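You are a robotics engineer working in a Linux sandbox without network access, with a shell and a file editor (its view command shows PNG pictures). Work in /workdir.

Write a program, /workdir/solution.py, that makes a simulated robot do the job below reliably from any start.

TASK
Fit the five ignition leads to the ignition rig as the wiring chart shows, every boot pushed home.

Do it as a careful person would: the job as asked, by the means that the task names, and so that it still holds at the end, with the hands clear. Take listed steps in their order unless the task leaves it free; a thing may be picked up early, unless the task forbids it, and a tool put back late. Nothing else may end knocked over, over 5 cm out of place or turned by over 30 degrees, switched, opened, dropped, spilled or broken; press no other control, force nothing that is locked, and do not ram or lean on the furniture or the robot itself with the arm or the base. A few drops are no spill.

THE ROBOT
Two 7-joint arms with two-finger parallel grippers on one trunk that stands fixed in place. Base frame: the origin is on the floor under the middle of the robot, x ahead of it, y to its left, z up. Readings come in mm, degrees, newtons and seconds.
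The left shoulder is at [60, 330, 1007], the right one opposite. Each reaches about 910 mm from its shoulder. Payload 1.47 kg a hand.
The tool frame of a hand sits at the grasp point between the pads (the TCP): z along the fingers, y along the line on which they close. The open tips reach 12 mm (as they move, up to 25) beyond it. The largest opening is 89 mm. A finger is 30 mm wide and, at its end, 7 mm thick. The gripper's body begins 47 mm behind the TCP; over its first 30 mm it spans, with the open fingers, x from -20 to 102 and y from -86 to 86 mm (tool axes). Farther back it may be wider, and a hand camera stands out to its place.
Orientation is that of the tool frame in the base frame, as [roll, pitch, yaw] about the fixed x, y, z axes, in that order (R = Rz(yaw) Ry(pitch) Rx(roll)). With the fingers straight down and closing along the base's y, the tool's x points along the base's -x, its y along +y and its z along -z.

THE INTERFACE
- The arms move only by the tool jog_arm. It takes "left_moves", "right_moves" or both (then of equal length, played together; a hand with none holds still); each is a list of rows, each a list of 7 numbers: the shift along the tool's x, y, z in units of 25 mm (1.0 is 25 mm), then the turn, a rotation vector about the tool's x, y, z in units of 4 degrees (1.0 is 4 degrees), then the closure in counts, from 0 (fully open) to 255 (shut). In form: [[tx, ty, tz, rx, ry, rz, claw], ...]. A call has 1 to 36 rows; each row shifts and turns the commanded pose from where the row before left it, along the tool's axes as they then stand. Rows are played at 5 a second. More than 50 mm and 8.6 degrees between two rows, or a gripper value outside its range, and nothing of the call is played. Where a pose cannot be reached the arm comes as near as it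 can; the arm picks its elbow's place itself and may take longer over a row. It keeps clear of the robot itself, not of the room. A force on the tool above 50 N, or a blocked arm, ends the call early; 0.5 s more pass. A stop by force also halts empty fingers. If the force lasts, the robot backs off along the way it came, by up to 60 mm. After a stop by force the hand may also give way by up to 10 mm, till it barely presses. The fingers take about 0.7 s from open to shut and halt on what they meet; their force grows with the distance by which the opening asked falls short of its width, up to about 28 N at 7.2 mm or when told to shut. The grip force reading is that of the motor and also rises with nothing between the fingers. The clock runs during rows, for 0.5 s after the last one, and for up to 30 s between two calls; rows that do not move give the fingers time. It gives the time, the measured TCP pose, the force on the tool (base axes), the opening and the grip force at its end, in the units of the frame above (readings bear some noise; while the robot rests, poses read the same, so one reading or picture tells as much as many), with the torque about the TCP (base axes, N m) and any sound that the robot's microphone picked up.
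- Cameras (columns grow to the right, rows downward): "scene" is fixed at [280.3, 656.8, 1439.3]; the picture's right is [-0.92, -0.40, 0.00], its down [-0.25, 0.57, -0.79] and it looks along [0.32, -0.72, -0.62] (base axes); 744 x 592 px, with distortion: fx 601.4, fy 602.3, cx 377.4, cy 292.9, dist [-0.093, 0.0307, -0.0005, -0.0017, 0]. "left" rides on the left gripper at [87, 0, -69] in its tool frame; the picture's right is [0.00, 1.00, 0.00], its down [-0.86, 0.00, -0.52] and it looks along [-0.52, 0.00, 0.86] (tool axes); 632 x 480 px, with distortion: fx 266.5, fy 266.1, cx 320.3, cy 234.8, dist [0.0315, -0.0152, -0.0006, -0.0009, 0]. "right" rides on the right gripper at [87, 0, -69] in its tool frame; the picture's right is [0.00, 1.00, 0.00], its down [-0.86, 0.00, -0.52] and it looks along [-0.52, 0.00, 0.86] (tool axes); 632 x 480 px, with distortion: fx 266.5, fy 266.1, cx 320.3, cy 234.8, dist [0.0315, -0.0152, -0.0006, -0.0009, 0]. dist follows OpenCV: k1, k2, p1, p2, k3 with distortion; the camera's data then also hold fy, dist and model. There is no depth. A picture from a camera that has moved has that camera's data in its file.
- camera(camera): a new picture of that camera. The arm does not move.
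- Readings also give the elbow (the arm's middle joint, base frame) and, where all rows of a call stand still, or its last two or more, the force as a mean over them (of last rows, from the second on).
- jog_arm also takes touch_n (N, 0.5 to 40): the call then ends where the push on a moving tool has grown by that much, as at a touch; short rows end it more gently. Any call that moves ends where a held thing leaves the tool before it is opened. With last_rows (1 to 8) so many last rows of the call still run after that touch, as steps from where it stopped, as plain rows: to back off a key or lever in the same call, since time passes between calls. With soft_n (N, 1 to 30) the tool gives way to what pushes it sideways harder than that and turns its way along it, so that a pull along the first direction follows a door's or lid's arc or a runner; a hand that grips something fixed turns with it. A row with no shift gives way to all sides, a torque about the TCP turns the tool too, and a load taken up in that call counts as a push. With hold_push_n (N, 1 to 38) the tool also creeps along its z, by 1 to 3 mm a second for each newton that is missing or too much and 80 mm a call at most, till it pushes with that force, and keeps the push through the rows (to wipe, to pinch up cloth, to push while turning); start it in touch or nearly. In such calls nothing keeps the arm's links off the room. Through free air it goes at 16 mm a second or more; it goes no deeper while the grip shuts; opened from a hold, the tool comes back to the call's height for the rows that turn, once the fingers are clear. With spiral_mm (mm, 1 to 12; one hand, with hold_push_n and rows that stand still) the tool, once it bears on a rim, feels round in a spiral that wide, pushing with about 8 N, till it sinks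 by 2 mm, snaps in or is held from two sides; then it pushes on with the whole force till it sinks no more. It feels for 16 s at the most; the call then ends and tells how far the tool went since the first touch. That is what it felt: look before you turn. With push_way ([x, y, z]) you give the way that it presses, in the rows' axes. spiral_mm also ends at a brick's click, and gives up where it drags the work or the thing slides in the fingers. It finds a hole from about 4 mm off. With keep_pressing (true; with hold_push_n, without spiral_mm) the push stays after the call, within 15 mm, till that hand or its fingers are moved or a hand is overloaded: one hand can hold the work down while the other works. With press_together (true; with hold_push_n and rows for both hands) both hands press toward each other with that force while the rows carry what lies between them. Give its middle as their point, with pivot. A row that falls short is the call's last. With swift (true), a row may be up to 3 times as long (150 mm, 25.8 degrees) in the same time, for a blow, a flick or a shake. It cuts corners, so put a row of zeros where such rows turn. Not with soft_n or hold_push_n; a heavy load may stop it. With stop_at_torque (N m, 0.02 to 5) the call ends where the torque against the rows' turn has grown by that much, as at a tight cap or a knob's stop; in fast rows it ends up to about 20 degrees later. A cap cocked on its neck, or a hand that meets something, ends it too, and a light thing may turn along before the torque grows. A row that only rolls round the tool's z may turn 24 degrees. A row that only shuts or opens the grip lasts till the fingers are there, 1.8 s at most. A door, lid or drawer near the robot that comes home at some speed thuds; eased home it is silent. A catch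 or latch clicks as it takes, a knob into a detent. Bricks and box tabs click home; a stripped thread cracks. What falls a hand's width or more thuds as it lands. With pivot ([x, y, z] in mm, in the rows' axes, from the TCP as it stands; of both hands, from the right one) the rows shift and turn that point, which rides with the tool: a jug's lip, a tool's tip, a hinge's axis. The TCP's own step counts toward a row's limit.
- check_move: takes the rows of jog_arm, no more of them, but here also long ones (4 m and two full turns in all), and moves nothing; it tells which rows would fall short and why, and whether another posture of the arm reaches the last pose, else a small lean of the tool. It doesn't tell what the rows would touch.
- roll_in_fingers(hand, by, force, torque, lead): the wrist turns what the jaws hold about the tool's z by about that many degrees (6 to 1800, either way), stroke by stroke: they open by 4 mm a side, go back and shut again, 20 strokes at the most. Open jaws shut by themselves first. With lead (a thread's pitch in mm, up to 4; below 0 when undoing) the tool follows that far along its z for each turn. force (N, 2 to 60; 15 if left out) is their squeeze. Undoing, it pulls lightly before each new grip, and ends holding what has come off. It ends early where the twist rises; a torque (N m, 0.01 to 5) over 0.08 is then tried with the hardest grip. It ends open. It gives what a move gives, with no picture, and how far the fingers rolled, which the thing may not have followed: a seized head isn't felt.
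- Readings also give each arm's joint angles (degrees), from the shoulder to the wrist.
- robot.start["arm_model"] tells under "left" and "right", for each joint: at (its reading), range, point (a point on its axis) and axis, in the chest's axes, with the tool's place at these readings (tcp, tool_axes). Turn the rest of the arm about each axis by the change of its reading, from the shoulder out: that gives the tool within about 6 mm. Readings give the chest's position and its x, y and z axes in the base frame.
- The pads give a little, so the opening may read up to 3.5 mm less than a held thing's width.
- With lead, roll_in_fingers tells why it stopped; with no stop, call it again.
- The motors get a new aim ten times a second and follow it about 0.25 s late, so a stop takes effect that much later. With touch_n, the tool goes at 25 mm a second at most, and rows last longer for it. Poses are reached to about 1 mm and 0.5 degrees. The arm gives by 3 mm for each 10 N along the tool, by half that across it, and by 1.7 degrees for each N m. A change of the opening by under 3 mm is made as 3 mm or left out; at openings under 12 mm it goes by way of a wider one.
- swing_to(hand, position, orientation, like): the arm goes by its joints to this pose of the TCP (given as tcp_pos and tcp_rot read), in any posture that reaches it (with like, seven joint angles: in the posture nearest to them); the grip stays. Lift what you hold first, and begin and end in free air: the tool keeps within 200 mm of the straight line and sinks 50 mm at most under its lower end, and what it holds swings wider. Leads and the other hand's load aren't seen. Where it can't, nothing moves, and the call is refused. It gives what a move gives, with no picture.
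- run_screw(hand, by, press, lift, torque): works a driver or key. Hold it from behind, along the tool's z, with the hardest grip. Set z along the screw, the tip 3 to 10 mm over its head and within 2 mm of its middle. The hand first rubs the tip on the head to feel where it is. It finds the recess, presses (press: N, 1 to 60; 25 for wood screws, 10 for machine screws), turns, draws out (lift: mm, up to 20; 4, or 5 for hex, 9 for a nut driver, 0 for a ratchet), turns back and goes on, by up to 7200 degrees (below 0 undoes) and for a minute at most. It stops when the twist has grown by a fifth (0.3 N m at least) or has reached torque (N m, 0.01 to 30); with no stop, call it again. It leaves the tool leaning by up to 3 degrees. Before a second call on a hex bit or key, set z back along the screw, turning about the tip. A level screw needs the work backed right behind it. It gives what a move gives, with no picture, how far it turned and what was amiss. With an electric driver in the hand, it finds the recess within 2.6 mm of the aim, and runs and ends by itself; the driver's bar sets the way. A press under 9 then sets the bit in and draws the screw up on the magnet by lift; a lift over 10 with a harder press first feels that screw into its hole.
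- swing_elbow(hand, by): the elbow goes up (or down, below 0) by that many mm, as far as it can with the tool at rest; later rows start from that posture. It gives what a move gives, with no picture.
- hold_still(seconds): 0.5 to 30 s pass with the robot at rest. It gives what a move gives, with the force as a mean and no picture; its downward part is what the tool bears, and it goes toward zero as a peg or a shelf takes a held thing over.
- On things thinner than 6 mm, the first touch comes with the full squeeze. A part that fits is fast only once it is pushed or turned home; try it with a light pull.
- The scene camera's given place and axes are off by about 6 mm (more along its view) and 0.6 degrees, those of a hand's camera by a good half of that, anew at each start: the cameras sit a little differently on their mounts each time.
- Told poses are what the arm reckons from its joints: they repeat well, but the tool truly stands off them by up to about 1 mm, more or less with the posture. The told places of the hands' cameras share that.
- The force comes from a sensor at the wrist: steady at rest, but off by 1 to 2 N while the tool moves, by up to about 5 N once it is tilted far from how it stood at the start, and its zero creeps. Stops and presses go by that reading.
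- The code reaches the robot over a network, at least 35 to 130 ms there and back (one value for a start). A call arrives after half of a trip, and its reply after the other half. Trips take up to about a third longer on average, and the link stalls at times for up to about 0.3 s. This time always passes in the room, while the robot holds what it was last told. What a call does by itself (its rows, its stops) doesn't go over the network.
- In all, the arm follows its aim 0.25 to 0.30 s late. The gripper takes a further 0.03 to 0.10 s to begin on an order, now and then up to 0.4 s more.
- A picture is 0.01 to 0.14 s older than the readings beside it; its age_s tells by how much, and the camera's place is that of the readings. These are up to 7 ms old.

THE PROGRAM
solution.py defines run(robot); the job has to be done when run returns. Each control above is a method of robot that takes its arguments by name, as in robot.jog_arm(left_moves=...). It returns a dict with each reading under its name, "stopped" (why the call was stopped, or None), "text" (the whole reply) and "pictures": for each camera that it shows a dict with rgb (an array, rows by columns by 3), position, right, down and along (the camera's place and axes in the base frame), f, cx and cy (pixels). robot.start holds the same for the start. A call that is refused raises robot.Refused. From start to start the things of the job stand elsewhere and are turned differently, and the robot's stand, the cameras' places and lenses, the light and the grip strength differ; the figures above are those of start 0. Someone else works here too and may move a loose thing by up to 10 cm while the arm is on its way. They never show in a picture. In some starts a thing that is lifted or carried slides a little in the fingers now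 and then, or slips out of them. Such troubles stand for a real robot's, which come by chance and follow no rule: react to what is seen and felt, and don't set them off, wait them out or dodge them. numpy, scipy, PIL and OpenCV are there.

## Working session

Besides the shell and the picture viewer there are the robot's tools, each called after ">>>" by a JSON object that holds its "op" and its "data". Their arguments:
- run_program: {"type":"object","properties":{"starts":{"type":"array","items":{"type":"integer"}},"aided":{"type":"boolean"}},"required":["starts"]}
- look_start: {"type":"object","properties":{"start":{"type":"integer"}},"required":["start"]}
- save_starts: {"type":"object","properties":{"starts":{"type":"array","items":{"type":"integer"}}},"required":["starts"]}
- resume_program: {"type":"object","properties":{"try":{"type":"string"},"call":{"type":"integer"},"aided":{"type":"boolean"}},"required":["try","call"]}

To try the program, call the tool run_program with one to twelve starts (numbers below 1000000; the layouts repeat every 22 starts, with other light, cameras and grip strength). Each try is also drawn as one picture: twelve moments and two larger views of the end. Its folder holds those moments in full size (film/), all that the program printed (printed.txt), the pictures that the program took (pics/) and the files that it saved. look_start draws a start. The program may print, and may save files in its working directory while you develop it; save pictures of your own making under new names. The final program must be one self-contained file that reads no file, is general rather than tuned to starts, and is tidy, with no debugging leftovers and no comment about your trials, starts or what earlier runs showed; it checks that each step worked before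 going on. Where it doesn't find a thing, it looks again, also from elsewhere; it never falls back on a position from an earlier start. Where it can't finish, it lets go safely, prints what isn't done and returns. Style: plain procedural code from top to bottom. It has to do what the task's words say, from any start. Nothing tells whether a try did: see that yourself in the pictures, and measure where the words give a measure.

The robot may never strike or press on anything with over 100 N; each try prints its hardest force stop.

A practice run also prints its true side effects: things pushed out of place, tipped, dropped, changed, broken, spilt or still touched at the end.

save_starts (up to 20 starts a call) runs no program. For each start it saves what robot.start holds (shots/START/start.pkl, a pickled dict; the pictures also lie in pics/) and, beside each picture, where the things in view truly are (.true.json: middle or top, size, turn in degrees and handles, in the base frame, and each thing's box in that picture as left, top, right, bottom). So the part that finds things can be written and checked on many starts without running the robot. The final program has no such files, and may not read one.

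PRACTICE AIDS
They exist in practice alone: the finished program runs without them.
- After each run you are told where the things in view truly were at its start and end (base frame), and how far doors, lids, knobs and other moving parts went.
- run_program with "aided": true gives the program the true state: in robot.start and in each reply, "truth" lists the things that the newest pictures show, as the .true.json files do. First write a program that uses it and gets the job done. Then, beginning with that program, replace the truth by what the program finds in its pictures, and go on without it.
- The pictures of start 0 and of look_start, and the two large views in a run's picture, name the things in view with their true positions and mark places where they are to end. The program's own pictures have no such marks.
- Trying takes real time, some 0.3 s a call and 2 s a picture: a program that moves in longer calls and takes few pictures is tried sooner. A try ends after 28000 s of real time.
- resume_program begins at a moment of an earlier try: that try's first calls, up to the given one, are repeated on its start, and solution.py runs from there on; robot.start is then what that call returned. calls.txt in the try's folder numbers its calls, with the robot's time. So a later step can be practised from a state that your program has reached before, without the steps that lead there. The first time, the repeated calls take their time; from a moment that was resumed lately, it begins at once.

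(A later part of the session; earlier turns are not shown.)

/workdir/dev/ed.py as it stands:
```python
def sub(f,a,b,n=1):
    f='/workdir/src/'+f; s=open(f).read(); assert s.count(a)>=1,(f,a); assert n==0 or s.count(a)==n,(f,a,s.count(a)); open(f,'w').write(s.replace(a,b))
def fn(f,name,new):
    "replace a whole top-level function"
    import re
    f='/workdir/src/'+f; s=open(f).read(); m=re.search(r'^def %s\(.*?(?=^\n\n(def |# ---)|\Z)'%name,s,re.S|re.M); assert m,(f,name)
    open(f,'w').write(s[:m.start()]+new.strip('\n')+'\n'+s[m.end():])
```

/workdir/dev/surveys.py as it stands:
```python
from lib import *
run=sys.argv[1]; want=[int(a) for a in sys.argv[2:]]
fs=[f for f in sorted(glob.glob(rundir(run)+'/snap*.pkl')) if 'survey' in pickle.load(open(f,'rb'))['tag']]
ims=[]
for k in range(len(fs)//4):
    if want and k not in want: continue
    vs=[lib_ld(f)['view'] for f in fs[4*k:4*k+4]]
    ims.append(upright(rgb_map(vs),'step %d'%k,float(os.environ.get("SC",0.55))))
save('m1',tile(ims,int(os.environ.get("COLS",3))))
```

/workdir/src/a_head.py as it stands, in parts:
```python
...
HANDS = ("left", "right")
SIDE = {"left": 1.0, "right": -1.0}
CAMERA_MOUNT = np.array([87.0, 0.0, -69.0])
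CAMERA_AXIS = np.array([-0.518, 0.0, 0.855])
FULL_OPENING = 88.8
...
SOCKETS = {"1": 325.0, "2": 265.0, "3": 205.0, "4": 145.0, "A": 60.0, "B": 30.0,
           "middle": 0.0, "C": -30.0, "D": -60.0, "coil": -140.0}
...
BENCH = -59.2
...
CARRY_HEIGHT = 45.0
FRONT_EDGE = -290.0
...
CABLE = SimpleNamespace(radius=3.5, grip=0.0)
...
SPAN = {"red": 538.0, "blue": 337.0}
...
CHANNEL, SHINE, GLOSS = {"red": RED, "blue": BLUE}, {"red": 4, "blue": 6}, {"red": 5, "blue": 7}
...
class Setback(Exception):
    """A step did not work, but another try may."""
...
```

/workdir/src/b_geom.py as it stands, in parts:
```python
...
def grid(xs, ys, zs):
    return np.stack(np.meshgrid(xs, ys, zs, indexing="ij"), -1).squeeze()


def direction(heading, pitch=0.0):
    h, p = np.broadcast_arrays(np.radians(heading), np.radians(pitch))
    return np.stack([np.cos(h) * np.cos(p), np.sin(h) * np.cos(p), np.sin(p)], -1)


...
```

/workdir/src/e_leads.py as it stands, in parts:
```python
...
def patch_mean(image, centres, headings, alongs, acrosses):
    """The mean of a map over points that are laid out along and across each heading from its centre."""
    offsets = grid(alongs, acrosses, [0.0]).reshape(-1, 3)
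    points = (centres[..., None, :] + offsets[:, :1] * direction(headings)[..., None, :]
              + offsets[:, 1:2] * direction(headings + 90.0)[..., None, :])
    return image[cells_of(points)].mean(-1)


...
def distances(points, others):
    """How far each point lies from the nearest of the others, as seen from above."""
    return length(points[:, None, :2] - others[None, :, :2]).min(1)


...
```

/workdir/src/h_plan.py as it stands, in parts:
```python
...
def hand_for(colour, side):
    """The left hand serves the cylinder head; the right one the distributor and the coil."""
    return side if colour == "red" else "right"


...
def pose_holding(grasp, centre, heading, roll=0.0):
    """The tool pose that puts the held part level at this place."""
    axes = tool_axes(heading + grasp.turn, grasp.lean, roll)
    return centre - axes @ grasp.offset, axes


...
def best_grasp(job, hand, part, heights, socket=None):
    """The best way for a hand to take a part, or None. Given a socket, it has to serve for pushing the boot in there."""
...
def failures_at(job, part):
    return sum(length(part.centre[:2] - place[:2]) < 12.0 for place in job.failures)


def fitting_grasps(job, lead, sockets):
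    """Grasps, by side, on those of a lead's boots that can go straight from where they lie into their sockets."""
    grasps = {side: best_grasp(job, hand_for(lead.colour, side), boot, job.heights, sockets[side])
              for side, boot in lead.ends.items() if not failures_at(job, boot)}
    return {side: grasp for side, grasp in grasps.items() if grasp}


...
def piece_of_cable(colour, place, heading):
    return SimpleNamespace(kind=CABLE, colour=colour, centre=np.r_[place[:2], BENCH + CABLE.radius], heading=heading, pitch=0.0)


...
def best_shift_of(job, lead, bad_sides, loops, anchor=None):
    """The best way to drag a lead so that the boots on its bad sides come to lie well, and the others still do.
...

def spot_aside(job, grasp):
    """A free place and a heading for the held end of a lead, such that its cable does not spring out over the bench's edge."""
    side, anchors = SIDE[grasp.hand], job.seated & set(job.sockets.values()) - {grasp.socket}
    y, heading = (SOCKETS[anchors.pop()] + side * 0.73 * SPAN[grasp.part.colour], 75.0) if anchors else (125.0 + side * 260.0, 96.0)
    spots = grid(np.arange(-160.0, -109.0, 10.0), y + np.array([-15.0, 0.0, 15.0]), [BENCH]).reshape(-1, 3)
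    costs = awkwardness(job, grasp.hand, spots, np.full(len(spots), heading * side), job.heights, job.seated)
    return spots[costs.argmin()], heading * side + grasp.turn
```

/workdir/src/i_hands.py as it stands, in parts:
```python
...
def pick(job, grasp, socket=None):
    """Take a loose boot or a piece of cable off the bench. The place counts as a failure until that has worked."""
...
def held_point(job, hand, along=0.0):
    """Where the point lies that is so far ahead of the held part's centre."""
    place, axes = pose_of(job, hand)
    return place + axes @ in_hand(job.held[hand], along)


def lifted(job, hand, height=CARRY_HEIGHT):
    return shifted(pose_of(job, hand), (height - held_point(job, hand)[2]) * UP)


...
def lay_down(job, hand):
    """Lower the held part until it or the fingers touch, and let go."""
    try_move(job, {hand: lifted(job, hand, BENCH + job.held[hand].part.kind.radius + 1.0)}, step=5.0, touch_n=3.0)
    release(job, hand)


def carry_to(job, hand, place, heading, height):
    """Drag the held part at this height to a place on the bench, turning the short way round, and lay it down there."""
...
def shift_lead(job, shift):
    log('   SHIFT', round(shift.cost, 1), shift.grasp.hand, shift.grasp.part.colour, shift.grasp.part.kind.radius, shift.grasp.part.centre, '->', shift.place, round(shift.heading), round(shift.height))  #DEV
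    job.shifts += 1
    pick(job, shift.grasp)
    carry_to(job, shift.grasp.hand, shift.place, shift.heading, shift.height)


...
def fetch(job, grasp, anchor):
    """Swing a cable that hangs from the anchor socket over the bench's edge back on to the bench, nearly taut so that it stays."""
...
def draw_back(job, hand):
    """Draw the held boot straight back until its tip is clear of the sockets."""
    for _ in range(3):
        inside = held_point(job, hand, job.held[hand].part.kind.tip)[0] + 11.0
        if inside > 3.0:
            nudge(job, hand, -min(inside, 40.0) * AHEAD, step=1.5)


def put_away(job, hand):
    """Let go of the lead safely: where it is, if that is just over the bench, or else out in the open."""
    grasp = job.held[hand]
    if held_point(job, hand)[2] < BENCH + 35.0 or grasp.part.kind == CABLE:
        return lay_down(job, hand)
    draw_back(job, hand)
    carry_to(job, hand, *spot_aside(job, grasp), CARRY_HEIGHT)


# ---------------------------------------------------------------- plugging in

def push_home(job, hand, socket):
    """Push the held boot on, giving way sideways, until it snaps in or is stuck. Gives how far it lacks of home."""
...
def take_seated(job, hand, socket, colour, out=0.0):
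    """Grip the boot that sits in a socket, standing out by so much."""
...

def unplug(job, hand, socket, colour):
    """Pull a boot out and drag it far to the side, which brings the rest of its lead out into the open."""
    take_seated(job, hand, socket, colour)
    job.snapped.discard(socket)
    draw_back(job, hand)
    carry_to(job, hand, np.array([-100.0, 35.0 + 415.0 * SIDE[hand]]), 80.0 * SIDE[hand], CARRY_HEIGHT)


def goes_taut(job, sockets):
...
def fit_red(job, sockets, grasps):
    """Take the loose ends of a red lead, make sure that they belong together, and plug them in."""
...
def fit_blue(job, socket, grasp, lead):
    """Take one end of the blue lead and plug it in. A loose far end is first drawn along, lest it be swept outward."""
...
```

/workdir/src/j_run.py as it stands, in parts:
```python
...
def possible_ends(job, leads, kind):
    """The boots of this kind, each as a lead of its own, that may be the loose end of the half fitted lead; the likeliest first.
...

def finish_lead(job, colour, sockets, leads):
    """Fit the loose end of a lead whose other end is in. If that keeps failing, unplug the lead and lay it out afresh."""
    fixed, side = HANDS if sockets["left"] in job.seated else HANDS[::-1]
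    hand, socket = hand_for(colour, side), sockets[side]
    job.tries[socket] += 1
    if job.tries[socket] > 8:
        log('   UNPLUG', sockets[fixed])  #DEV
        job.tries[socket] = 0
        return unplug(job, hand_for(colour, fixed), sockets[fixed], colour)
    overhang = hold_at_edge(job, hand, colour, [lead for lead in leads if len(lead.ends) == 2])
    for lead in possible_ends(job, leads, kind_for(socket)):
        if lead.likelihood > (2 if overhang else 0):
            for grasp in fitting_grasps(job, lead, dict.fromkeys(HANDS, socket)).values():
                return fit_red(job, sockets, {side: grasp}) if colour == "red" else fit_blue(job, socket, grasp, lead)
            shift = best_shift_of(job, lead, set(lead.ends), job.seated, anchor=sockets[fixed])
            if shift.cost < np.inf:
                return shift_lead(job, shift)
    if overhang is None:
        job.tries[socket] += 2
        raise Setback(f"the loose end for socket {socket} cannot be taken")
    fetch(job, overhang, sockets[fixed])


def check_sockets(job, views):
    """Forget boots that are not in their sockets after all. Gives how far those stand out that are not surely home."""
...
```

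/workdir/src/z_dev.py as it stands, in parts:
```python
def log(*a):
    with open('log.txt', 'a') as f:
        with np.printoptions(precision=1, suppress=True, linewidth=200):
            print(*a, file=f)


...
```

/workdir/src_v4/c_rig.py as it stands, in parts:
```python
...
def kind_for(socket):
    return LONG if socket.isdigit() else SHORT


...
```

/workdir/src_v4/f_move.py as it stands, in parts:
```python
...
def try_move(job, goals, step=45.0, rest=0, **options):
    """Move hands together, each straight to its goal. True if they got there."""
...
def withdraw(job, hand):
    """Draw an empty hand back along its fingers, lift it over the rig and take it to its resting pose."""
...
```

View /workdir/v/m2.png

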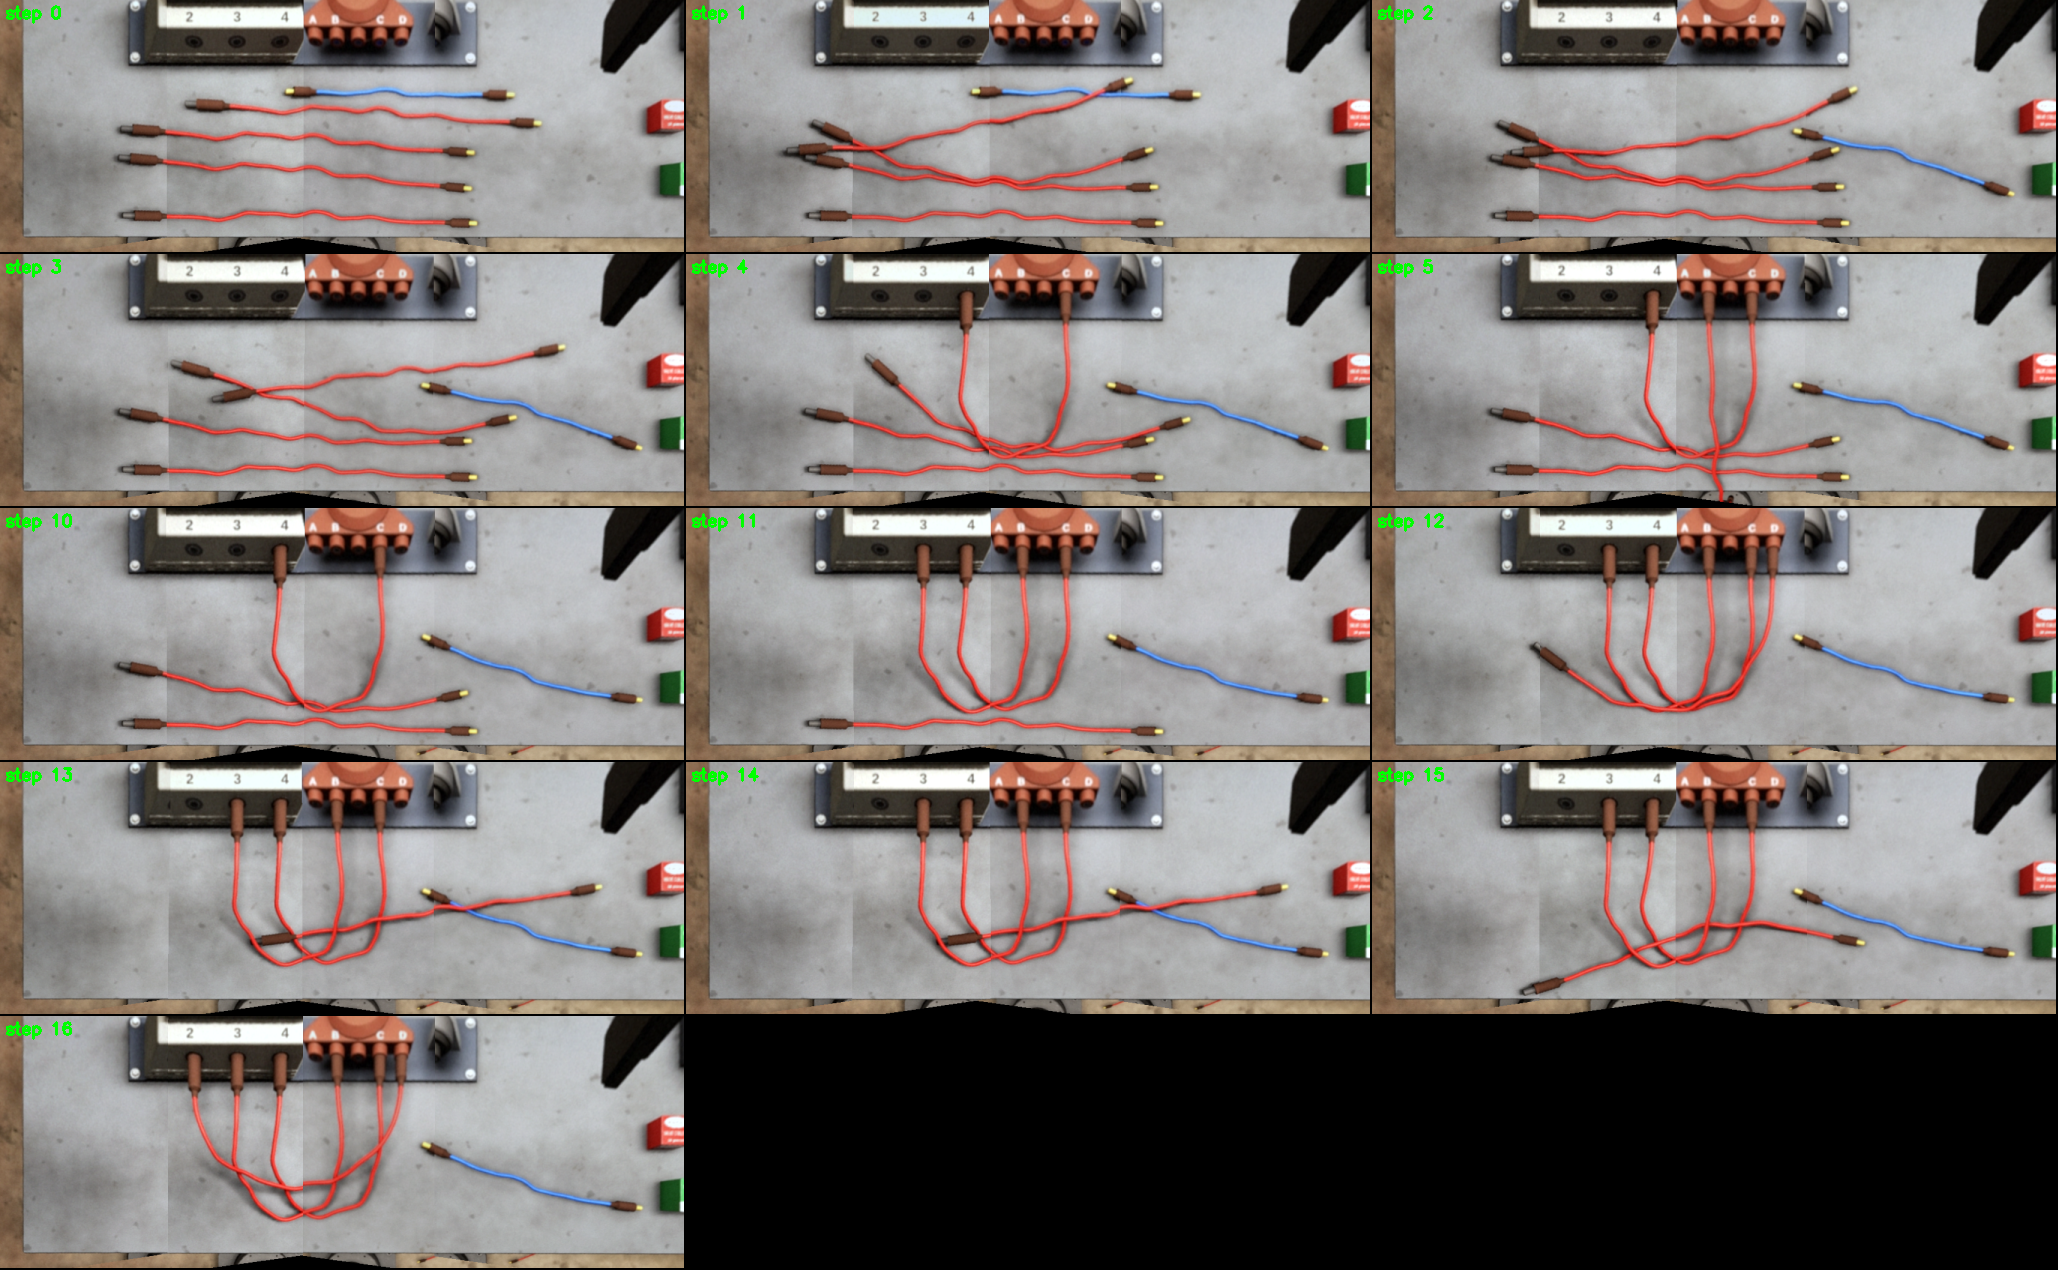

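View /workdir/v/m1.png

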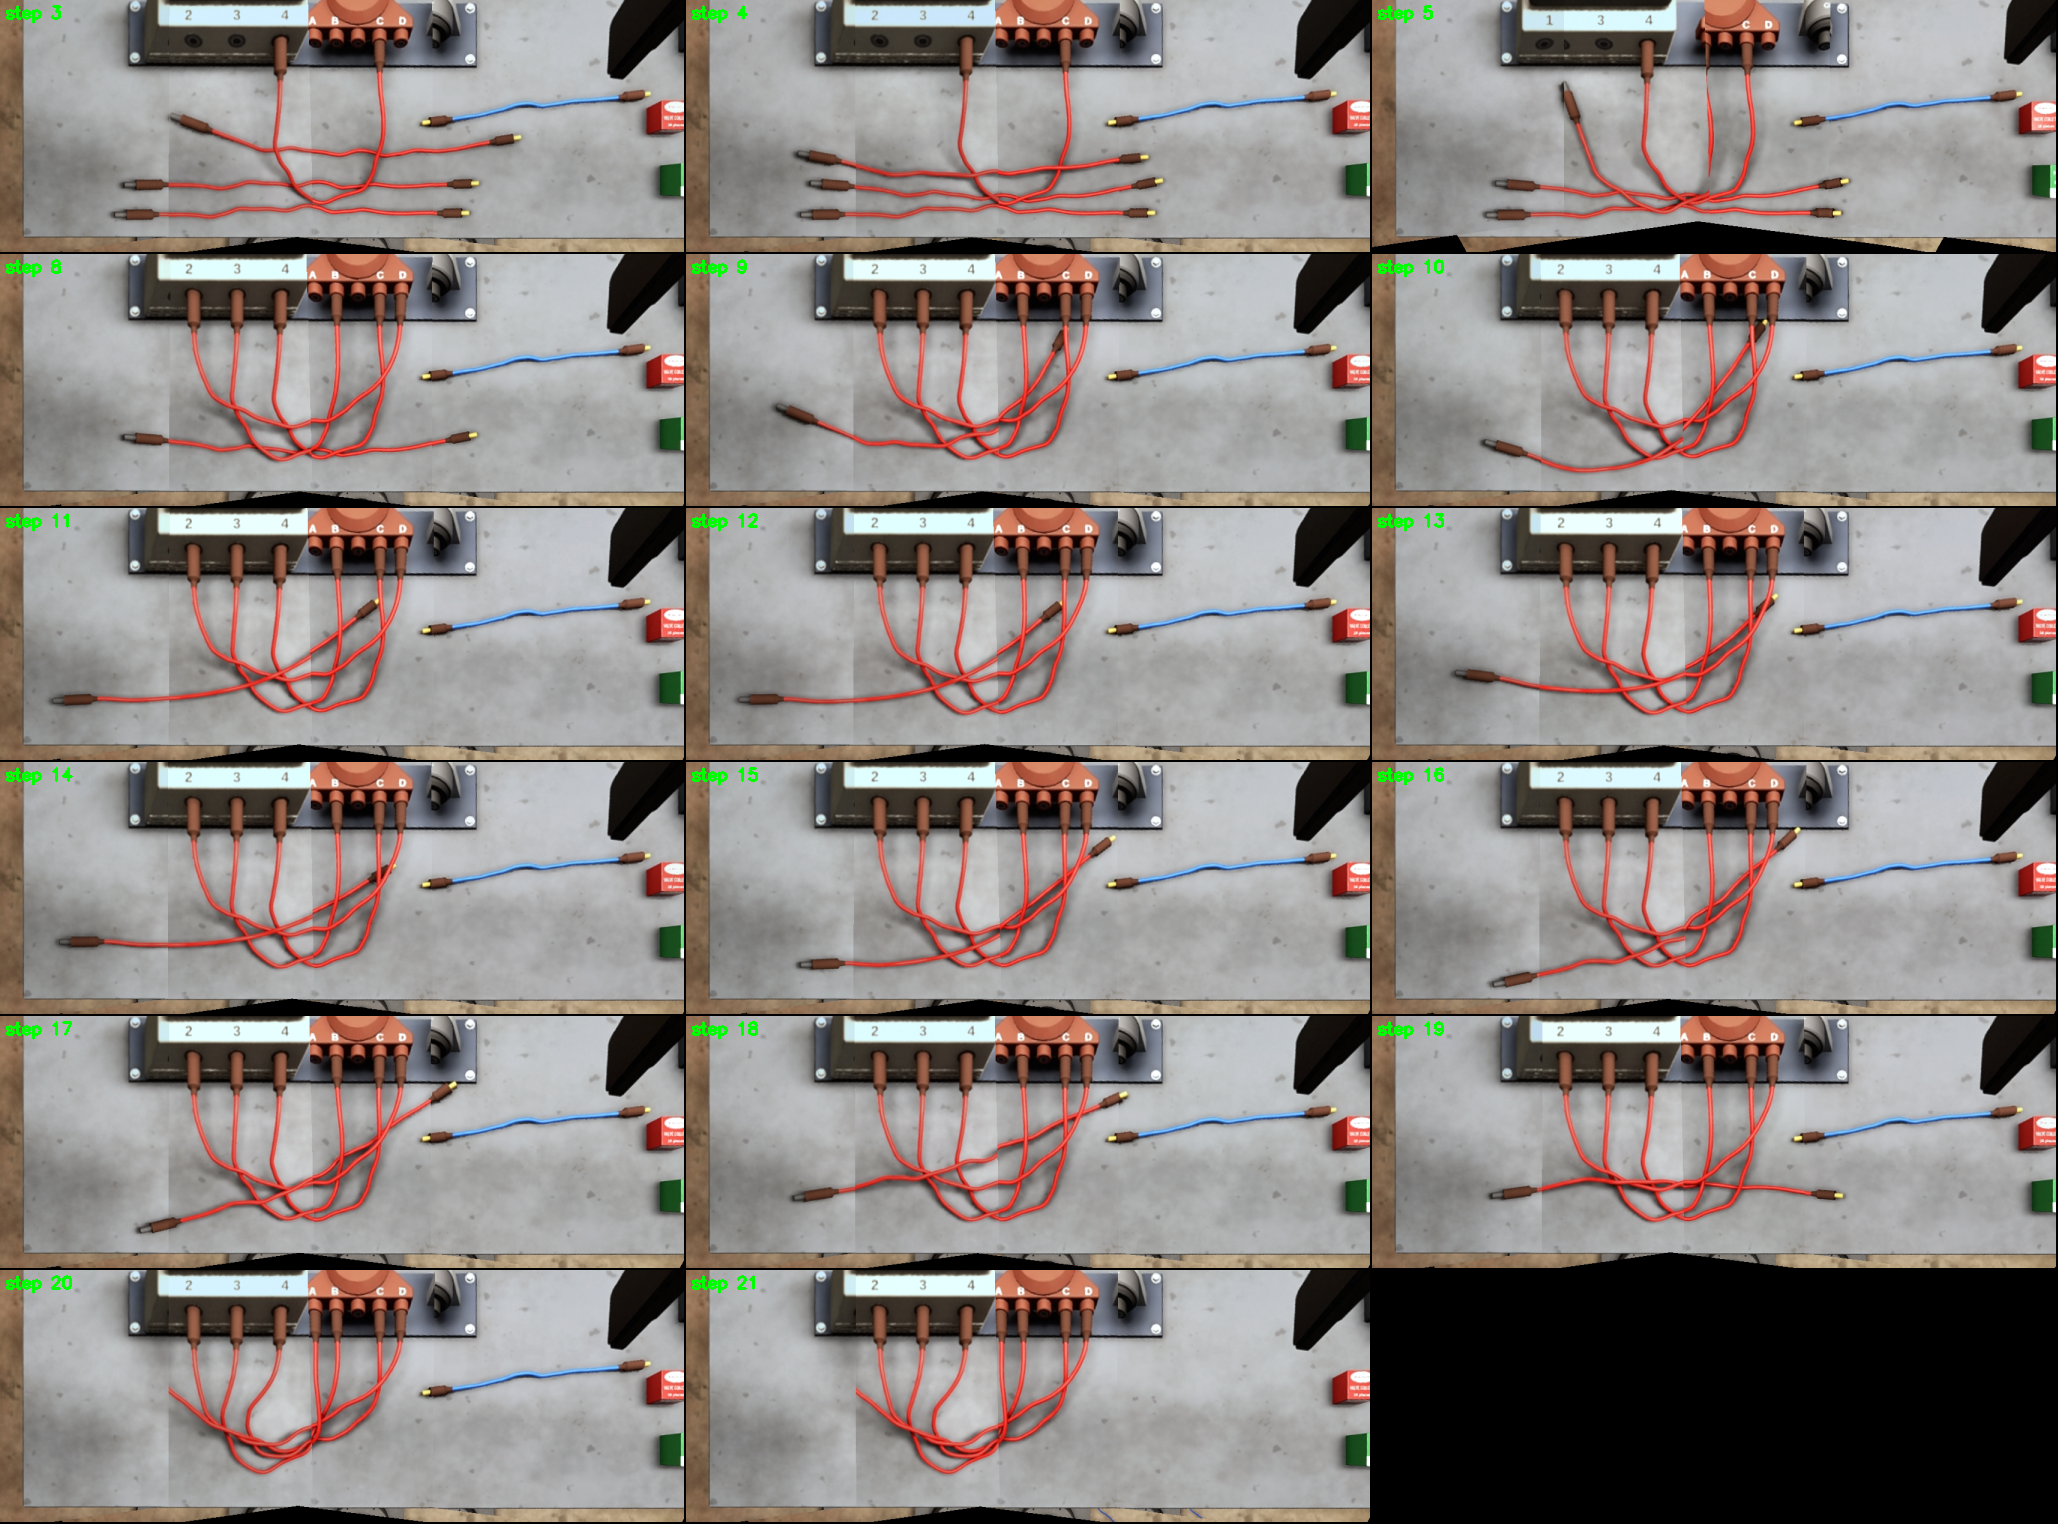

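```bash
cd /workdir/dev && python - <<'E'
from ed import *
fn('i_hands.py','hoist','''
def lay_out(job, hand):
    """Lift a lead by the held boot until it hangs free, and lay it down afresh along the open bench."""
    grasp = job.held[hand]
    colour, span = grasp.part.colour, SPAN[grasp.part.colour]
    outward = 1.0 if colour == "blue" and grasp.turn else SIDE[hand]
    end = (140.0 if colour == "red" else -300.0) + outward * span / 2
    start = np.clip(end - outward * (span - 170.0), *((60.0, 500.0) if hand == "left" else (-500.0, 165.0)))
    log('   LAYOUT', hand, colour, grasp.turn, held_point(job, hand), start, end)  #DEV
    withdraw(job, HANDS[hand == "left"])
    try_move(job, {hand: lifted(job, hand)}, step=5.0, touch_n=8.0)
    for y, z in ((0.7 * end + 0.3 * start, BENCH + span - 10.0), (start, BENCH + span - 60.0), (end, CARRY_HEIGHT)):
        if not try_move(job, {hand: pose_holding(grasp, np.array([-175.0, y, z]), 90.0 * outward)}, step=5.0, touch_n=8.0):
            break
    carry_to(job, hand, np.array([-175.0, end]), 90.0 * outward, CARRY_HEIGHT)


def hoist(job, grasp):
    log('   HOIST', grasp.hand, grasp.part.centre)  #DEV
    job.shifts += 1
    pick(job, grasp)
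    lay_out(job, grasp.hand)
''')
fn('i_hands.py','put_away','''
def put_away(job, hand):
    """Let go of the lead safely: where it is, if that is just over the bench, or else out in the open."""
    grasp = job.held[hand]
    if held_point(job, hand)[2] < BENCH + 35.0 or grasp.part.kind == CABLE:
        return lay_down(job, hand)
    draw_back(job, hand)
    anchors = job.seated & set(job.sockets.values()) - {grasp.socket}
    if anchors or len(job.held) == 2:
        return carry_to(job, hand, *spot_aside(job, grasp, anchors), CARRY_HEIGHT)
    lay_out(job, hand)
''')
fn('i_hands.py','unplug','''
def unplug(job, hand, socket, colour):
    """Pull out the one seated boot of a lead, and lay the whole lead out in the open."""
    take_seated(job, hand, socket, colour)
    job.snapped.discard(socket)
    draw_back(job, hand)
    lay_out(job, hand)
''')
sub('h_plan.py','''def spot_aside(job, grasp):''','''def spot_aside(job, grasp, anchors):''')
sub('h_plan.py','''    side, anchors = SIDE[grasp.hand], job.seated & set(job.sockets.values()) - {grasp.socket}
    y, heading = (SOCKETS[anchors.pop()] +''','''    side = SIDE[grasp.hand]
    y, heading = (SOCKETS[min(anchors)] +''')
fn('h_plan.py','hold_at_edge','''
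def pieces_at_edge(job, hand, colour, leads):
    """Pieces of a cable that runs over the bench's front edge and is not one of these leads, the best to take first."""
    crossings = grid([FRONT_EDGE], np.arange(-420.0, 500.0), [BENCH])
    for lead in leads:
        crossings = crossings[distances(crossings, lead.path) > 12.0]
    headings = SIDE[hand] * np.arange(116.0, 225.0, 4.0)
    seen = np.array([patch_mean(job.shares[..., CHANNEL[colour]], crossings, np.full(len(crossings), heading),
                                np.arange(-44.0, -3.0, 2.0), [-2.5, 0.0, 2.5]) for heading in headings])
    heading, crossing = np.unravel_index(seen.argmax(), seen.shape)
    log('   EDGE', round(seen.max(), 2), crossings[crossing], headings[heading])  #DEV
    pieces = [piece_of_cable(colour, crossings[crossing] - back * direction(headings[heading]), headings[heading])
              for back in (24.0, 37.0, 11.0, 50.0) if seen.max() > 0.45]
    return sorted(pieces, key=lambda piece: failures_at(job, piece))
''')
fn('j_run.py','finish_lead','''
def finish_lead(job, colour, sockets, leads):
    """Fit the loose end of a lead whose other end is in. If that keeps failing, unplug the lead and lay it out afresh."""
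    fixed, side = HANDS if sockets["left"] in job.seated else HANDS[::-1]
    hand, socket = hand_for(colour, side), sockets[side]
    job.tries[socket] += 1
    if job.tries[socket] > 7:
        log('   UNPLUG', sockets[fixed])  #DEV
        unplug(job, hand_for(colour, fixed), sockets[fixed], colour)
        job.tries[socket] = 0
        return
    overhang = pieces_at_edge(job, hand, colour, [lead for lead in leads if len(lead.ends) == 2])
    for lead in possible_ends(job, leads, kind_for(socket)):
        if lead.likelihood > (2 if overhang and colour == "red" else 0):
            for grasp in fitting_grasps(job, lead, dict.fromkeys(HANDS, socket)).values():
                return fit_red(job, sockets, {side: grasp}) if colour == "red" else fit_blue(job, socket, grasp, lead)
            shift = best_shift_of(job, lead, set(lead.ends), job.seated, anchor=sockets[fixed])
            if shift.cost < np.inf:
                return shift_lead(job, shift)
    for grasp in filter(None, (best_grasp(job, hand, piece, job.heights) for piece in overhang if colour == "blue")):
        return fetch(job, grasp, sockets[fixed])
    job.tries[socket] += 3
    raise Setback(f"the loose end for socket {socket} cannot be taken")
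''')
E
grep -n "HANDS\[" ../src/*.py
```

```text
../src/h_plan.py:181:    for side, far_side in (HANDS, HANDS[::-1]):
../src/i_hands.py:133:    withdraw(job, HANDS[hand == "left"])
../src/i_hands.py:276:    hand, other = HANDS if "left" in job.held else HANDS[::-1]
../src/j_run.py:107:    fixed, side = HANDS if sockets["left"] in job.seated else HANDS[::-1]
```

```bash
cd /workdir/dev && python - <<'E'
from ed import *
sub('j_run.py','''        unplug(job, hand_for(colour, fixed), sockets[fixed], colour)
        job.tries[socket] = 0
        return
''','''        job.tries[socket] = 0
        return unplug(job, hand_for(colour, fixed), sockets[fixed], colour)
''')
sub('i_hands.py','withdraw(job, HANDS[hand == "left"])','withdraw(job, OTHER[hand])')
sub('a_head.py','''SIDE = {"left": 1.0, "right": -1.0}
''','''SIDE = {"left": 1.0, "right": -1.0}
OTHER = {"left": "right", "right": "left"}
''')
E
cd ..; ./build.sh dev dev/faults2.py
```

```text
1574 solution.py
```

>>> {"op": "run_program", "data": {"starts": [90,91,95], "aided": true}}

```text
start 90: the program ran to its end; ended at 1947 s after 948 calls; force stops 1, the hardest at 50 N; side effects: ignition lead b on the floor; picture: runs/025_start90/film.png
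truly, at the start (base frame, mm): plug lead middle [321.0, 38.0, 744.0]; long boot middle [321.0, 312.0, 748.0], turned -1.0 degrees; short boot middle [315.0, -225.0, 747.0], turned -1.0 degrees; plug lead middle [463.0, -100.0, 746.0]; long boot middle [441.0, 172.0, 749.0], turned 7.0 degrees; short boot middle [455.0, -363.0, 747.0], turned -1.0 degrees; plug lead middle [484.0, 85.0, 744.0]; long boot middle [517.0, 357.0, 748.0], turned -5.0 degrees; short boot middle [472.0, -177.0, 752.0], turned 16.0 degrees; plug lead middle [416.0, 0.0, 744.0]; long boot middle [403.0, 274.0, 748.0], turned 2.0 degrees; short boot middle [424.0, -263.0, 747.0], turned 4.0 degrees; coil lead middle [486.0, -104.0, 744.0]; short boot middle [497.0, 64.0, 747.0], turned -4.0 degrees; short boot middle [472.0, -272.0, 747.0], turned -4.0 degrees
truly, at the end (base frame, mm): plug lead middle [203.0, 225.0, 50.0]; long boot middle [101.0, 8.0, 167.0], turned -24.0 degrees; plug lead middle [419.0, -2.0, 771.0]; long boot middle [557.0, 90.0, 798.0], turned -91.0 degrees; short boot middle [560.0, -86.0, 798.0], turned -89.0 degrees; plug lead middle [439.0, -13.0, 786.0]; long boot middle [556.0, 150.0, 798.0], turned 91.0 degrees; short boot middle [560.0, -175.0, 798.0], turned 88.0 degrees; plug lead middle [419.0, -59.0, 774.0]; long boot middle [557.0, 30.0, 798.0], turned -89.0 degrees; short boot middle [560.0, -145.0, 797.0], turned 96.0 degrees; coil lead middle [487.0, -104.0, 744.0]; short boot middle [497.0, 64.0, 747.0], turned -4.0 degrees; short boot middle [472.0, -272.0, 747.0], turned -5.0 degrees; box of valve collets middle [480.0, -620.0, 756.0], turned -90.0 degrees; box of hose clips middle [380.0, -650.0, 760.0], turned -90.0 degrees
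Trying again, as socket C is out of reach with this grip.
Trying again, as the fingers missed the lead.
Trying again, as the lead slipped out of the left hand.
Trying again, as the loose end for socket 4 cannot be taken.
Trying again, as the loose end for socket 4 cannot be taken.
Trying again, as a finger came down on something.
Trying again, as a finger came down on something.
Trying again, as a boot is no longer where it was seen.
Trying again, as the lead slipped out of the right hand.
Trying again, as the lead does not lie free.
Trying again, as the lead does not lie free.
Trying again, as the lead slipped out of the left hand.
Trying again, as no red lead can be taken.
Trying again, as no red lead can be taken.
Trying again, as no red lead can be taken.
Trying again, as no red lead can be taken.
Trying again, as no red lead can be taken.
Trying again, as no red lead can be taken.
Trying again, as no red lead can be taken.
Trying again, as no red lead can be taken.
Trying again, as no red lead can be taken.
Trying again, as no red lead can be taken.
Trying again, as no red lead can be taken.
Trying again, as no red lead can be taken.
Giving up: too many tries have failed.
Not done: no boot is surely home in 1, A, middle, coil.

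start 91: the program ran to its end; ended at 1335 s after 699 calls; force stops 0; side effects: ignition lead a on the floor; picture: runs/025_start91/film.png
truly, at the start (base frame, mm): plug lead middle [316.0, 24.0, 744.0]; long boot middle [319.0, 298.0, 748.0], turned -1.0 degrees; short boot middle [307.0, -239.0, 747.0], turned -1.0 degrees; plug lead middle [491.0, -82.0, 744.0]; long boot middle [502.0, 192.0, 748.0], turned -3.0 degrees; short boot middle [474.0, -345.0, 747.0], turned -3.0 degrees; plug lead middle [392.0, 32.0, 744.0]; long boot middle [413.0, 305.0, 748.0], turned -5.0 degrees; short boot middle [366.0, -231.0, 747.0], turned -5.0 degrees; plug lead middle [445.0, 28.0, 744.0]; long boot middle [460.0, 301.0, 748.0], turned -4.0 degrees; short boot middle [425.0, -235.0, 747.0], turned -4.0 degrees; coil lead middle [524.0, -132.0, 744.0]; short boot middle [525.0, 36.0, 747.0], turned -1.0 degrees; short boot middle [520.0, -301.0, 747.0], turned -1.0 degrees
truly, at the end (base frame, mm): plug lead middle [419.0, 48.0, 773.0]; long boot middle [557.0, 140.0, 798.0], turned -92.0 degrees; short boot middle [560.0, -35.0, 797.0], turned -89.0 degrees; plug lead middle [420.0, -9.0, 770.0]; long boot middle [557.0, 80.0, 798.0], turned -88.0 degrees; short boot middle [560.0, -95.0, 798.0], turned 92.0 degrees; plug lead middle [439.0, 36.0, 784.0]; long boot middle [557.0, 200.0, 797.0], turned -87.0 degrees; short boot middle [559.0, -125.0, 798.0], turned 91.0 degrees; short boot middle [168.0, -37.0, 53.0], turned 171.0 degrees; coil lead middle [418.0, -356.0, 744.0]; short boot middle [471.0, -196.0, 747.0], turned -19.0 degrees; short boot middle [361.0, -514.0, 747.0], turned -20.0 degrees; box of valve collets middle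 [480.0, -570.0, 756.0], turned -90.0 degrees; box of hose clips middle [380.0, -600.0, 760.0], turned -90.0 degrees
Trying again, as the lead slipped out of the right hand.
Trying again, as a finger came down on something.
Trying again, as the lead slipped out of the left hand.
Trying again, as the loose end for socket 3 cannot be taken.
Trying again, as the loose end for socket 3 cannot be taken.
Trying again, as a boot is no longer where it was seen.
Trying again, as the lead slipped out of the left hand.
Trying again, as no red lead can be taken.
Trying again, as no red lead can be taken.
Trying again, as no red lead can be taken.
Trying again, as no red lead can be taken.
Trying again, as no red lead can be taken.
Trying again, as no red lead can be taken.
Trying again, as no red lead can be taken.
Trying again, as no red lead can be taken.
Trying again, as no red lead can be taken.
Trying again, as no red lead can be taken.
Trying again, as no red lead can be taken.
Trying again, as no red lead can be taken.
Giving up: too many tries have failed.
Not done: no boot is surely home in 1, A, middle, coil.

start 95: the program ran to its end; ended at 1551 s after 788 calls; force stops 0; side effects: ignition lead a on the floor; ignition lead b on the floor; picture: runs/025_start95/film.png
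truly, at the start (base frame, mm): plug lead middle [326.0, 87.0, 744.0]; long boot middle [321.0, 361.0, 748.0], turned 0.0 degrees; short boot middle [325.0, -176.0, 747.0], turned 0.0 degrees; plug lead middle [375.0, 71.0, 744.0]; long boot middle [370.0, 345.0, 748.0], turned 0.0 degrees; short boot middle [374.0, -192.0, 747.0], turned 0.0 degrees; plug lead middle [463.0, -8.0, 744.0]; long boot middle [476.0, 266.0, 748.0], turned -3.0 degrees; short boot middle [445.0, -271.0, 747.0], turned -3.0 degrees; plug lead middle [534.0, 31.0, 744.0]; long boot middle [521.0, 305.0, 748.0], turned 2.0 degrees; short boot middle [541.0, -232.0, 747.0], turned 2.0 degrees; coil lead middle [508.0, -61.0, 744.0]; short boot middle [518.0, 108.0, 747.0], turned -4.0 degrees; short boot middle [494.0, -229.0, 747.0], turned -4.0 degrees
truly, at the end (base frame, mm): plug lead middle [105.0, -187.0, 49.0]; plug lead middle [439.0, 89.0, 782.0]; long boot middle [557.0, 250.0, 798.0], turned -89.0 degrees; short boot middle [560.0, -75.0, 798.0], turned 91.0 degrees; plug lead middle [420.0, 41.0, 769.0]; long boot middle [557.0, 130.0, 798.0], turned -89.0 degrees; short boot middle [560.0, -45.0, 797.0], turned 95.0 degrees; plug lead middle [419.0, 99.0, 772.0]; long boot middle [556.0, 190.0, 798.0], turned -90.0 degrees; short boot middle [560.0, 14.0, 798.0], turned 119.0 degrees; coil lead middle [496.0, -308.0, 746.0]; short boot middle [460.0, -144.0, 748.0], turned 11.0 degrees; short boot middle [521.0, -475.0, 748.0], turned -172.0 degrees; box of valve collets middle [480.0, -520.0, 756.0], turned -90.0 degrees; box of hose clips middle [380.0, -550.0, 760.0], turned -90.0 degrees
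Trying again, as the lead slipped out of the right hand.
Trying again, as injected failure.
Trying again, as the lead slipped out of the left hand.
Trying again, as the lead slipped out of the left hand.
Trying again, as the lead slipped out of the right hand.
Trying again, as no red lead can be taken.
Trying again, as no red lead can be taken.
Trying again, as no red lead can be taken.
Trying again, as no red lead can be taken.
Trying again, as no red lead can be taken.
Trying again, as no red lead can be taken.
Trying again, as no red lead can be taken.
Trying again, as no red lead can be taken.
Trying again, as no red lead can be taken.
Trying again, as no red lead can be taken.
Trying again, as no red lead can be taken.
Trying again, as no red lead can be taken.
Giving up: too many tries have failed.
Not done: no boot is surely home in 1, A, middle, coil.
```

```bash
cd /workdir; for r in 90 91 95; do echo == $r; grep -E "^STEP|SETBACK|SHIFT|MISSED|UNPLUG|REFUSED|FAULT|HOIST|FETCH|REPUSH|False|EDGE|LAYOUT" runs/025_start$r/log.txt | grep -v "no red lead\|blue lead cannot" | cut -c1-130 | awk '/STEP/{print n++, $0; next}{print "  ",$0}' | head -75 | awk '/STEP/{k++; if(k>2)next} !/STEP/{k=0} {print}'; done; cd dev;  SC=0.6 COLS=3 python surveys.py 025_start95 0 1 2 3 4 5 6 7 8 9 10 11
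```

```text
== 90
   FAULTS {'4': ['over'], 'D': ['over'], '1': ['unplug'], 'coil': ['unplug']} /workdir/runs/025_start90
0 STEP red 4 C 0 t 68.8
      SHIFT 1.9 right red 8.0 [-96.  -64.  -51.2] -> [-210.   -50.   -59.2] -113 24
1 STEP red 4 C 0 t 128.5
   SETBACK socket C is out of reach with this grip
      LAYOUT right red 0.0 [-36.3 -30.4  -1.1] 165.0 -129.0
2 STEP red 4 C 0 t 282.6
   SETBACK the fingers missed the lead
3 STEP red 4 C 0 t 346.8
      FAULT 4 over
   SETBACK the lead slipped out of the left hand
4 STEP red 4 C 1 t 462.1
      EDGE 0.97 [-290.   -54.   -59.2] 136.0
   SETBACK the loose end for socket 4 cannot be taken
5 STEP red 4 C 1 t 484.5
      EDGE 0.99 [-290.   -55.   -59.2] 136.0
   SETBACK the loose end for socket 4 cannot be taken
6 STEP red 4 C 1 t 504.1
      UNPLUG C
      LAYOUT right red 0.0 [-33.3 -30.1   1.1] 165.0 -129.0
7 STEP red 4 C 0 t 607.8
      SHIFT 2.9 left red 9.0 [-238.   336.   -50.2] -> [-210.   400.   -59.2] 83 -16
8 STEP red 4 C 0 t 658.9
      SHIFT 2.0 right red 8.0 [-184.  -142.   -51.2] -> [-170.  -200.   -59.2] -78 -10
   SETBACK a finger came down on something
9 STEP red 4 C 0 t 694.6
      SHIFT 3.4 right red 3.5 [-258.9  -13.6  -55.7] -> [-204.5  -35.6  -59.2] -78 71
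   SETBACK a finger came down on something
10 STEP red 4 C 0 t 728.1
11 STEP red 3 B 0 t 841.8
      SHIFT 4.1 left red 9.0 [-96.  286.  -50.2] -> [-120.   430.   -59.2] 68 20
12 STEP red 3 B 0 t 894.9
13 STEP red 2 D 0 t 1001.8
      SHIFT 14.9 right red 8.0 [-72.  174.  -51.2] -> [-130.  -120.   -59.2] -70 -19
   SETBACK a boot is no longer where it was seen
14 STEP red 2 D 0 t 1026.5
      SHIFT 2.2 right red 3.5 [-259.3  -61.1  -55.7] -> [-174.1  -45.8  -59.2] -75 41
15 STEP red 2 D 0 t 1076.7
      FAULT D over
   SETBACK the lead slipped out of the right hand
      LAYOUT left red 0.0 [-124.7  279.5   44.8] 60.0 409.0
16 STEP red 2 D 0 t 1232.2
      HOIST left [-186.   432.   -50.2]
      LAYOUT left red 0.0 [-185.8  432.6  -49.2] 60.0 409.0
17 STEP red 2 D 0 t 1341.2
      SHIFT 2.3 right red 8.0 [-192.     0.   -51.2] -> [-150.  -100.   -59.2] -74 -3
18 STEP red 2 D 0 t 1389.0
19 STEP red 1 A 0 t 1489.3
   SETBACK the lead does not lie free
20 STEP red 1 A 0 t 1518.5
      SHIFT 1.9 left red 3.5 [-269.3  372.3  -55.7] -> [-213.2  374.1  -59.2] 87 29
   SETBACK the lead does not lie free
21 STEP red 1 A 0 t 1542.2
      SHIFT 2.3 left red 3.5 [-262.6  341.   -55.7] -> [-215.2  342.2  -59.2] 87 41
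22 STEP red 1 A 0 t 1590.6
      FAULT 1 unplug
   SETBACK the lead slipped out of the left hand
23 STEP red 1 A 1 t 1677.5
      UNPLUG A
      LAYOUT right red 0.0 [-33.7  61.    0.8] 165.0 -129.0
24 STEP red 1 A 0 t 1778.3
25 STEP red 1 A 0 t 1792.0
== 91
   FAULTS {'C': ['high'], '3': ['over'], '2': ['unplug'], '1': ['over'], 'middle': ['over']} /workdir/runs/025_start91
0 STEP red 4 C 0 t 66.2
      FAULT C high
   SETBACK the lead slipped out of the right hand
      LAYOUT left red 0.0 [-124.7  310.6   44.7] 60.0 409.0
1 STEP red 4 C 0 t 200.3
   SETBACK a finger came down on something
2 STEP red 4 C 0 t 237.3
      SHIFT 3.6 right red 8.0 [-126.  -128.   -51.2] -> [-100.  -230.   -59.2] -82 -20
3 STEP red 4 C 0 t 287.2
4 STEP red 3 B 0 t 392.0
      FAULT 3 over
   SETBACK the lead slipped out of the left hand
5 STEP red 3 B 1 t 498.4
      EDGE 0.98 [-290.    16.   -59.2] 208.0
   SETBACK the loose end for socket 3 cannot be taken
6 STEP red 3 B 1 t 515.3
      EDGE 0.63 [-290.    28.   -59.2] 188.0
   SETBACK the loose end for socket 3 cannot be taken
7 STEP red 3 B 1 t 533.4
      UNPLUG B
      LAYOUT right red 0.0 [-33.8  30.2   0.5] 165.0 -129.0
8 STEP red 3 B 0 t 636.4
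      SHIFT 2.2 right blue 8.0 [ -50.  -232.   -51.2] -> [-210.  -450.   -59.2] -110 52
9 STEP red 3 B 0 t 700.0
      SHIFT 1.9 left red 9.0 [-184.   150.   -50.2] -> [-100.   340.   -59.2] 92 61
   SETBACK a boot is no longer where it was seen
10 STEP red 3 B 0 t 729.1
      SHIFT 2.6 left red 3.5 [-245.8  143.3  -55.7] -> [-97.9 268.  -59.2] 92 66
11 STEP red 3 B 0 t 785.2
12 STEP red 2 D 0 t 891.5
      FAULT 2 unplug
   SETBACK the lead slipped out of the left hand
13 STEP red 2 D 1 t 971.6
      UNPLUG D
      LAYOUT right red 0.0 [-32.9 -60.5   1.2] 165.0 -129.0
14 STEP red 2 D 0 t 1070.2
15 STEP red 1 A 0 t 1174.5
== 95
   FAULTS {'C': ['drop'], 'B': ['fail'], '3': ['drop'], '2': ['high'], 'A': ['drop'], 'middle': ['fail'], 'coil': ['high']} /workdir/
0 STEP red 4 C 0 t 64.8
      FAULT C drop
   SETBACK the lead slipped out of the right hand
      LAYOUT left red 0.0 [-124.6  310.4   44.6] 60.0 409.0
1 STEP red 4 C 0 t 207.4
      SHIFT 2.7 right blue 8.0 [ -80.  -190.   -51.2] -> [ -50.  -460.   -59.2] -82 -10
2 STEP red 4 C 0 t 266.4
3 STEP red 3 B 0 t 377.7
      SHIFT 2.2 right red 8.0 [-194.   -54.   -51.2] -> [-150.   -90.   -59.2] -73 -18
4 STEP red 3 B 0 t 424.4
      FAULT B fail
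   SETBACK injected failure
      LAYOUT right red 0.0 [-34.3  30.1   0.5] 165.0 -129.0
5 STEP red 3 B 0 t 565.5
      SHIFT 2.9 left red 9.0 [-168.   350.   -50.2] -> [-110.   410.   -59.2] 70 -17
6 STEP red 3 B 0 t 620.3
      FAULT 3 drop
   SETBACK the lead slipped out of the left hand
7 STEP red 3 B 1 t 721.8
      EDGE 0.21 [-290.   241.   -59.2] 200.0
8 STEP red 2 D 0 t 797.2
      FAULT 2 high
   SETBACK the lead slipped out of the left hand
9 STEP red 2 D 1 t 883.4
      EDGE 0.3 [-290.    35.   -59.2] 220.0
10 STEP red 1 A 0 t 962.6
      FAULT A drop
   SETBACK the lead slipped out of the right hand
      LAYOUT left red 0.0 [-124.7  400.    45. ] 60.0 409.0
11 STEP red 1 A 0 t 1102.4
      HOIST left [-176.   434.   -50.2]
      LAYOUT left red 0.0 [-176.3  434.8  -49.2] 60.0 409.0
12 STEP red 1 A 0 t 1208.8
      SHIFT 12.7 left red 9.0 [-162.   408.   -50.2] -> [-190.   350.   -59.2] 97 1
13 STEP red 1 A 0 t 1259.2
      SHIFT 16.2 left red 9.0 [-182.   358.   -50.2] -> [-250.   300.   -59.2] 140 15
14 STEP red 1 A 0 t 1313.1
      SHIFT 15.8 left red 9.0 [-254.   302.   -50.2] -> [-210.    70.   -59.2] 88 44
15 STEP red 1 A 0 t 1375.5
16 STEP red 1 A 0 t 1390.3
```

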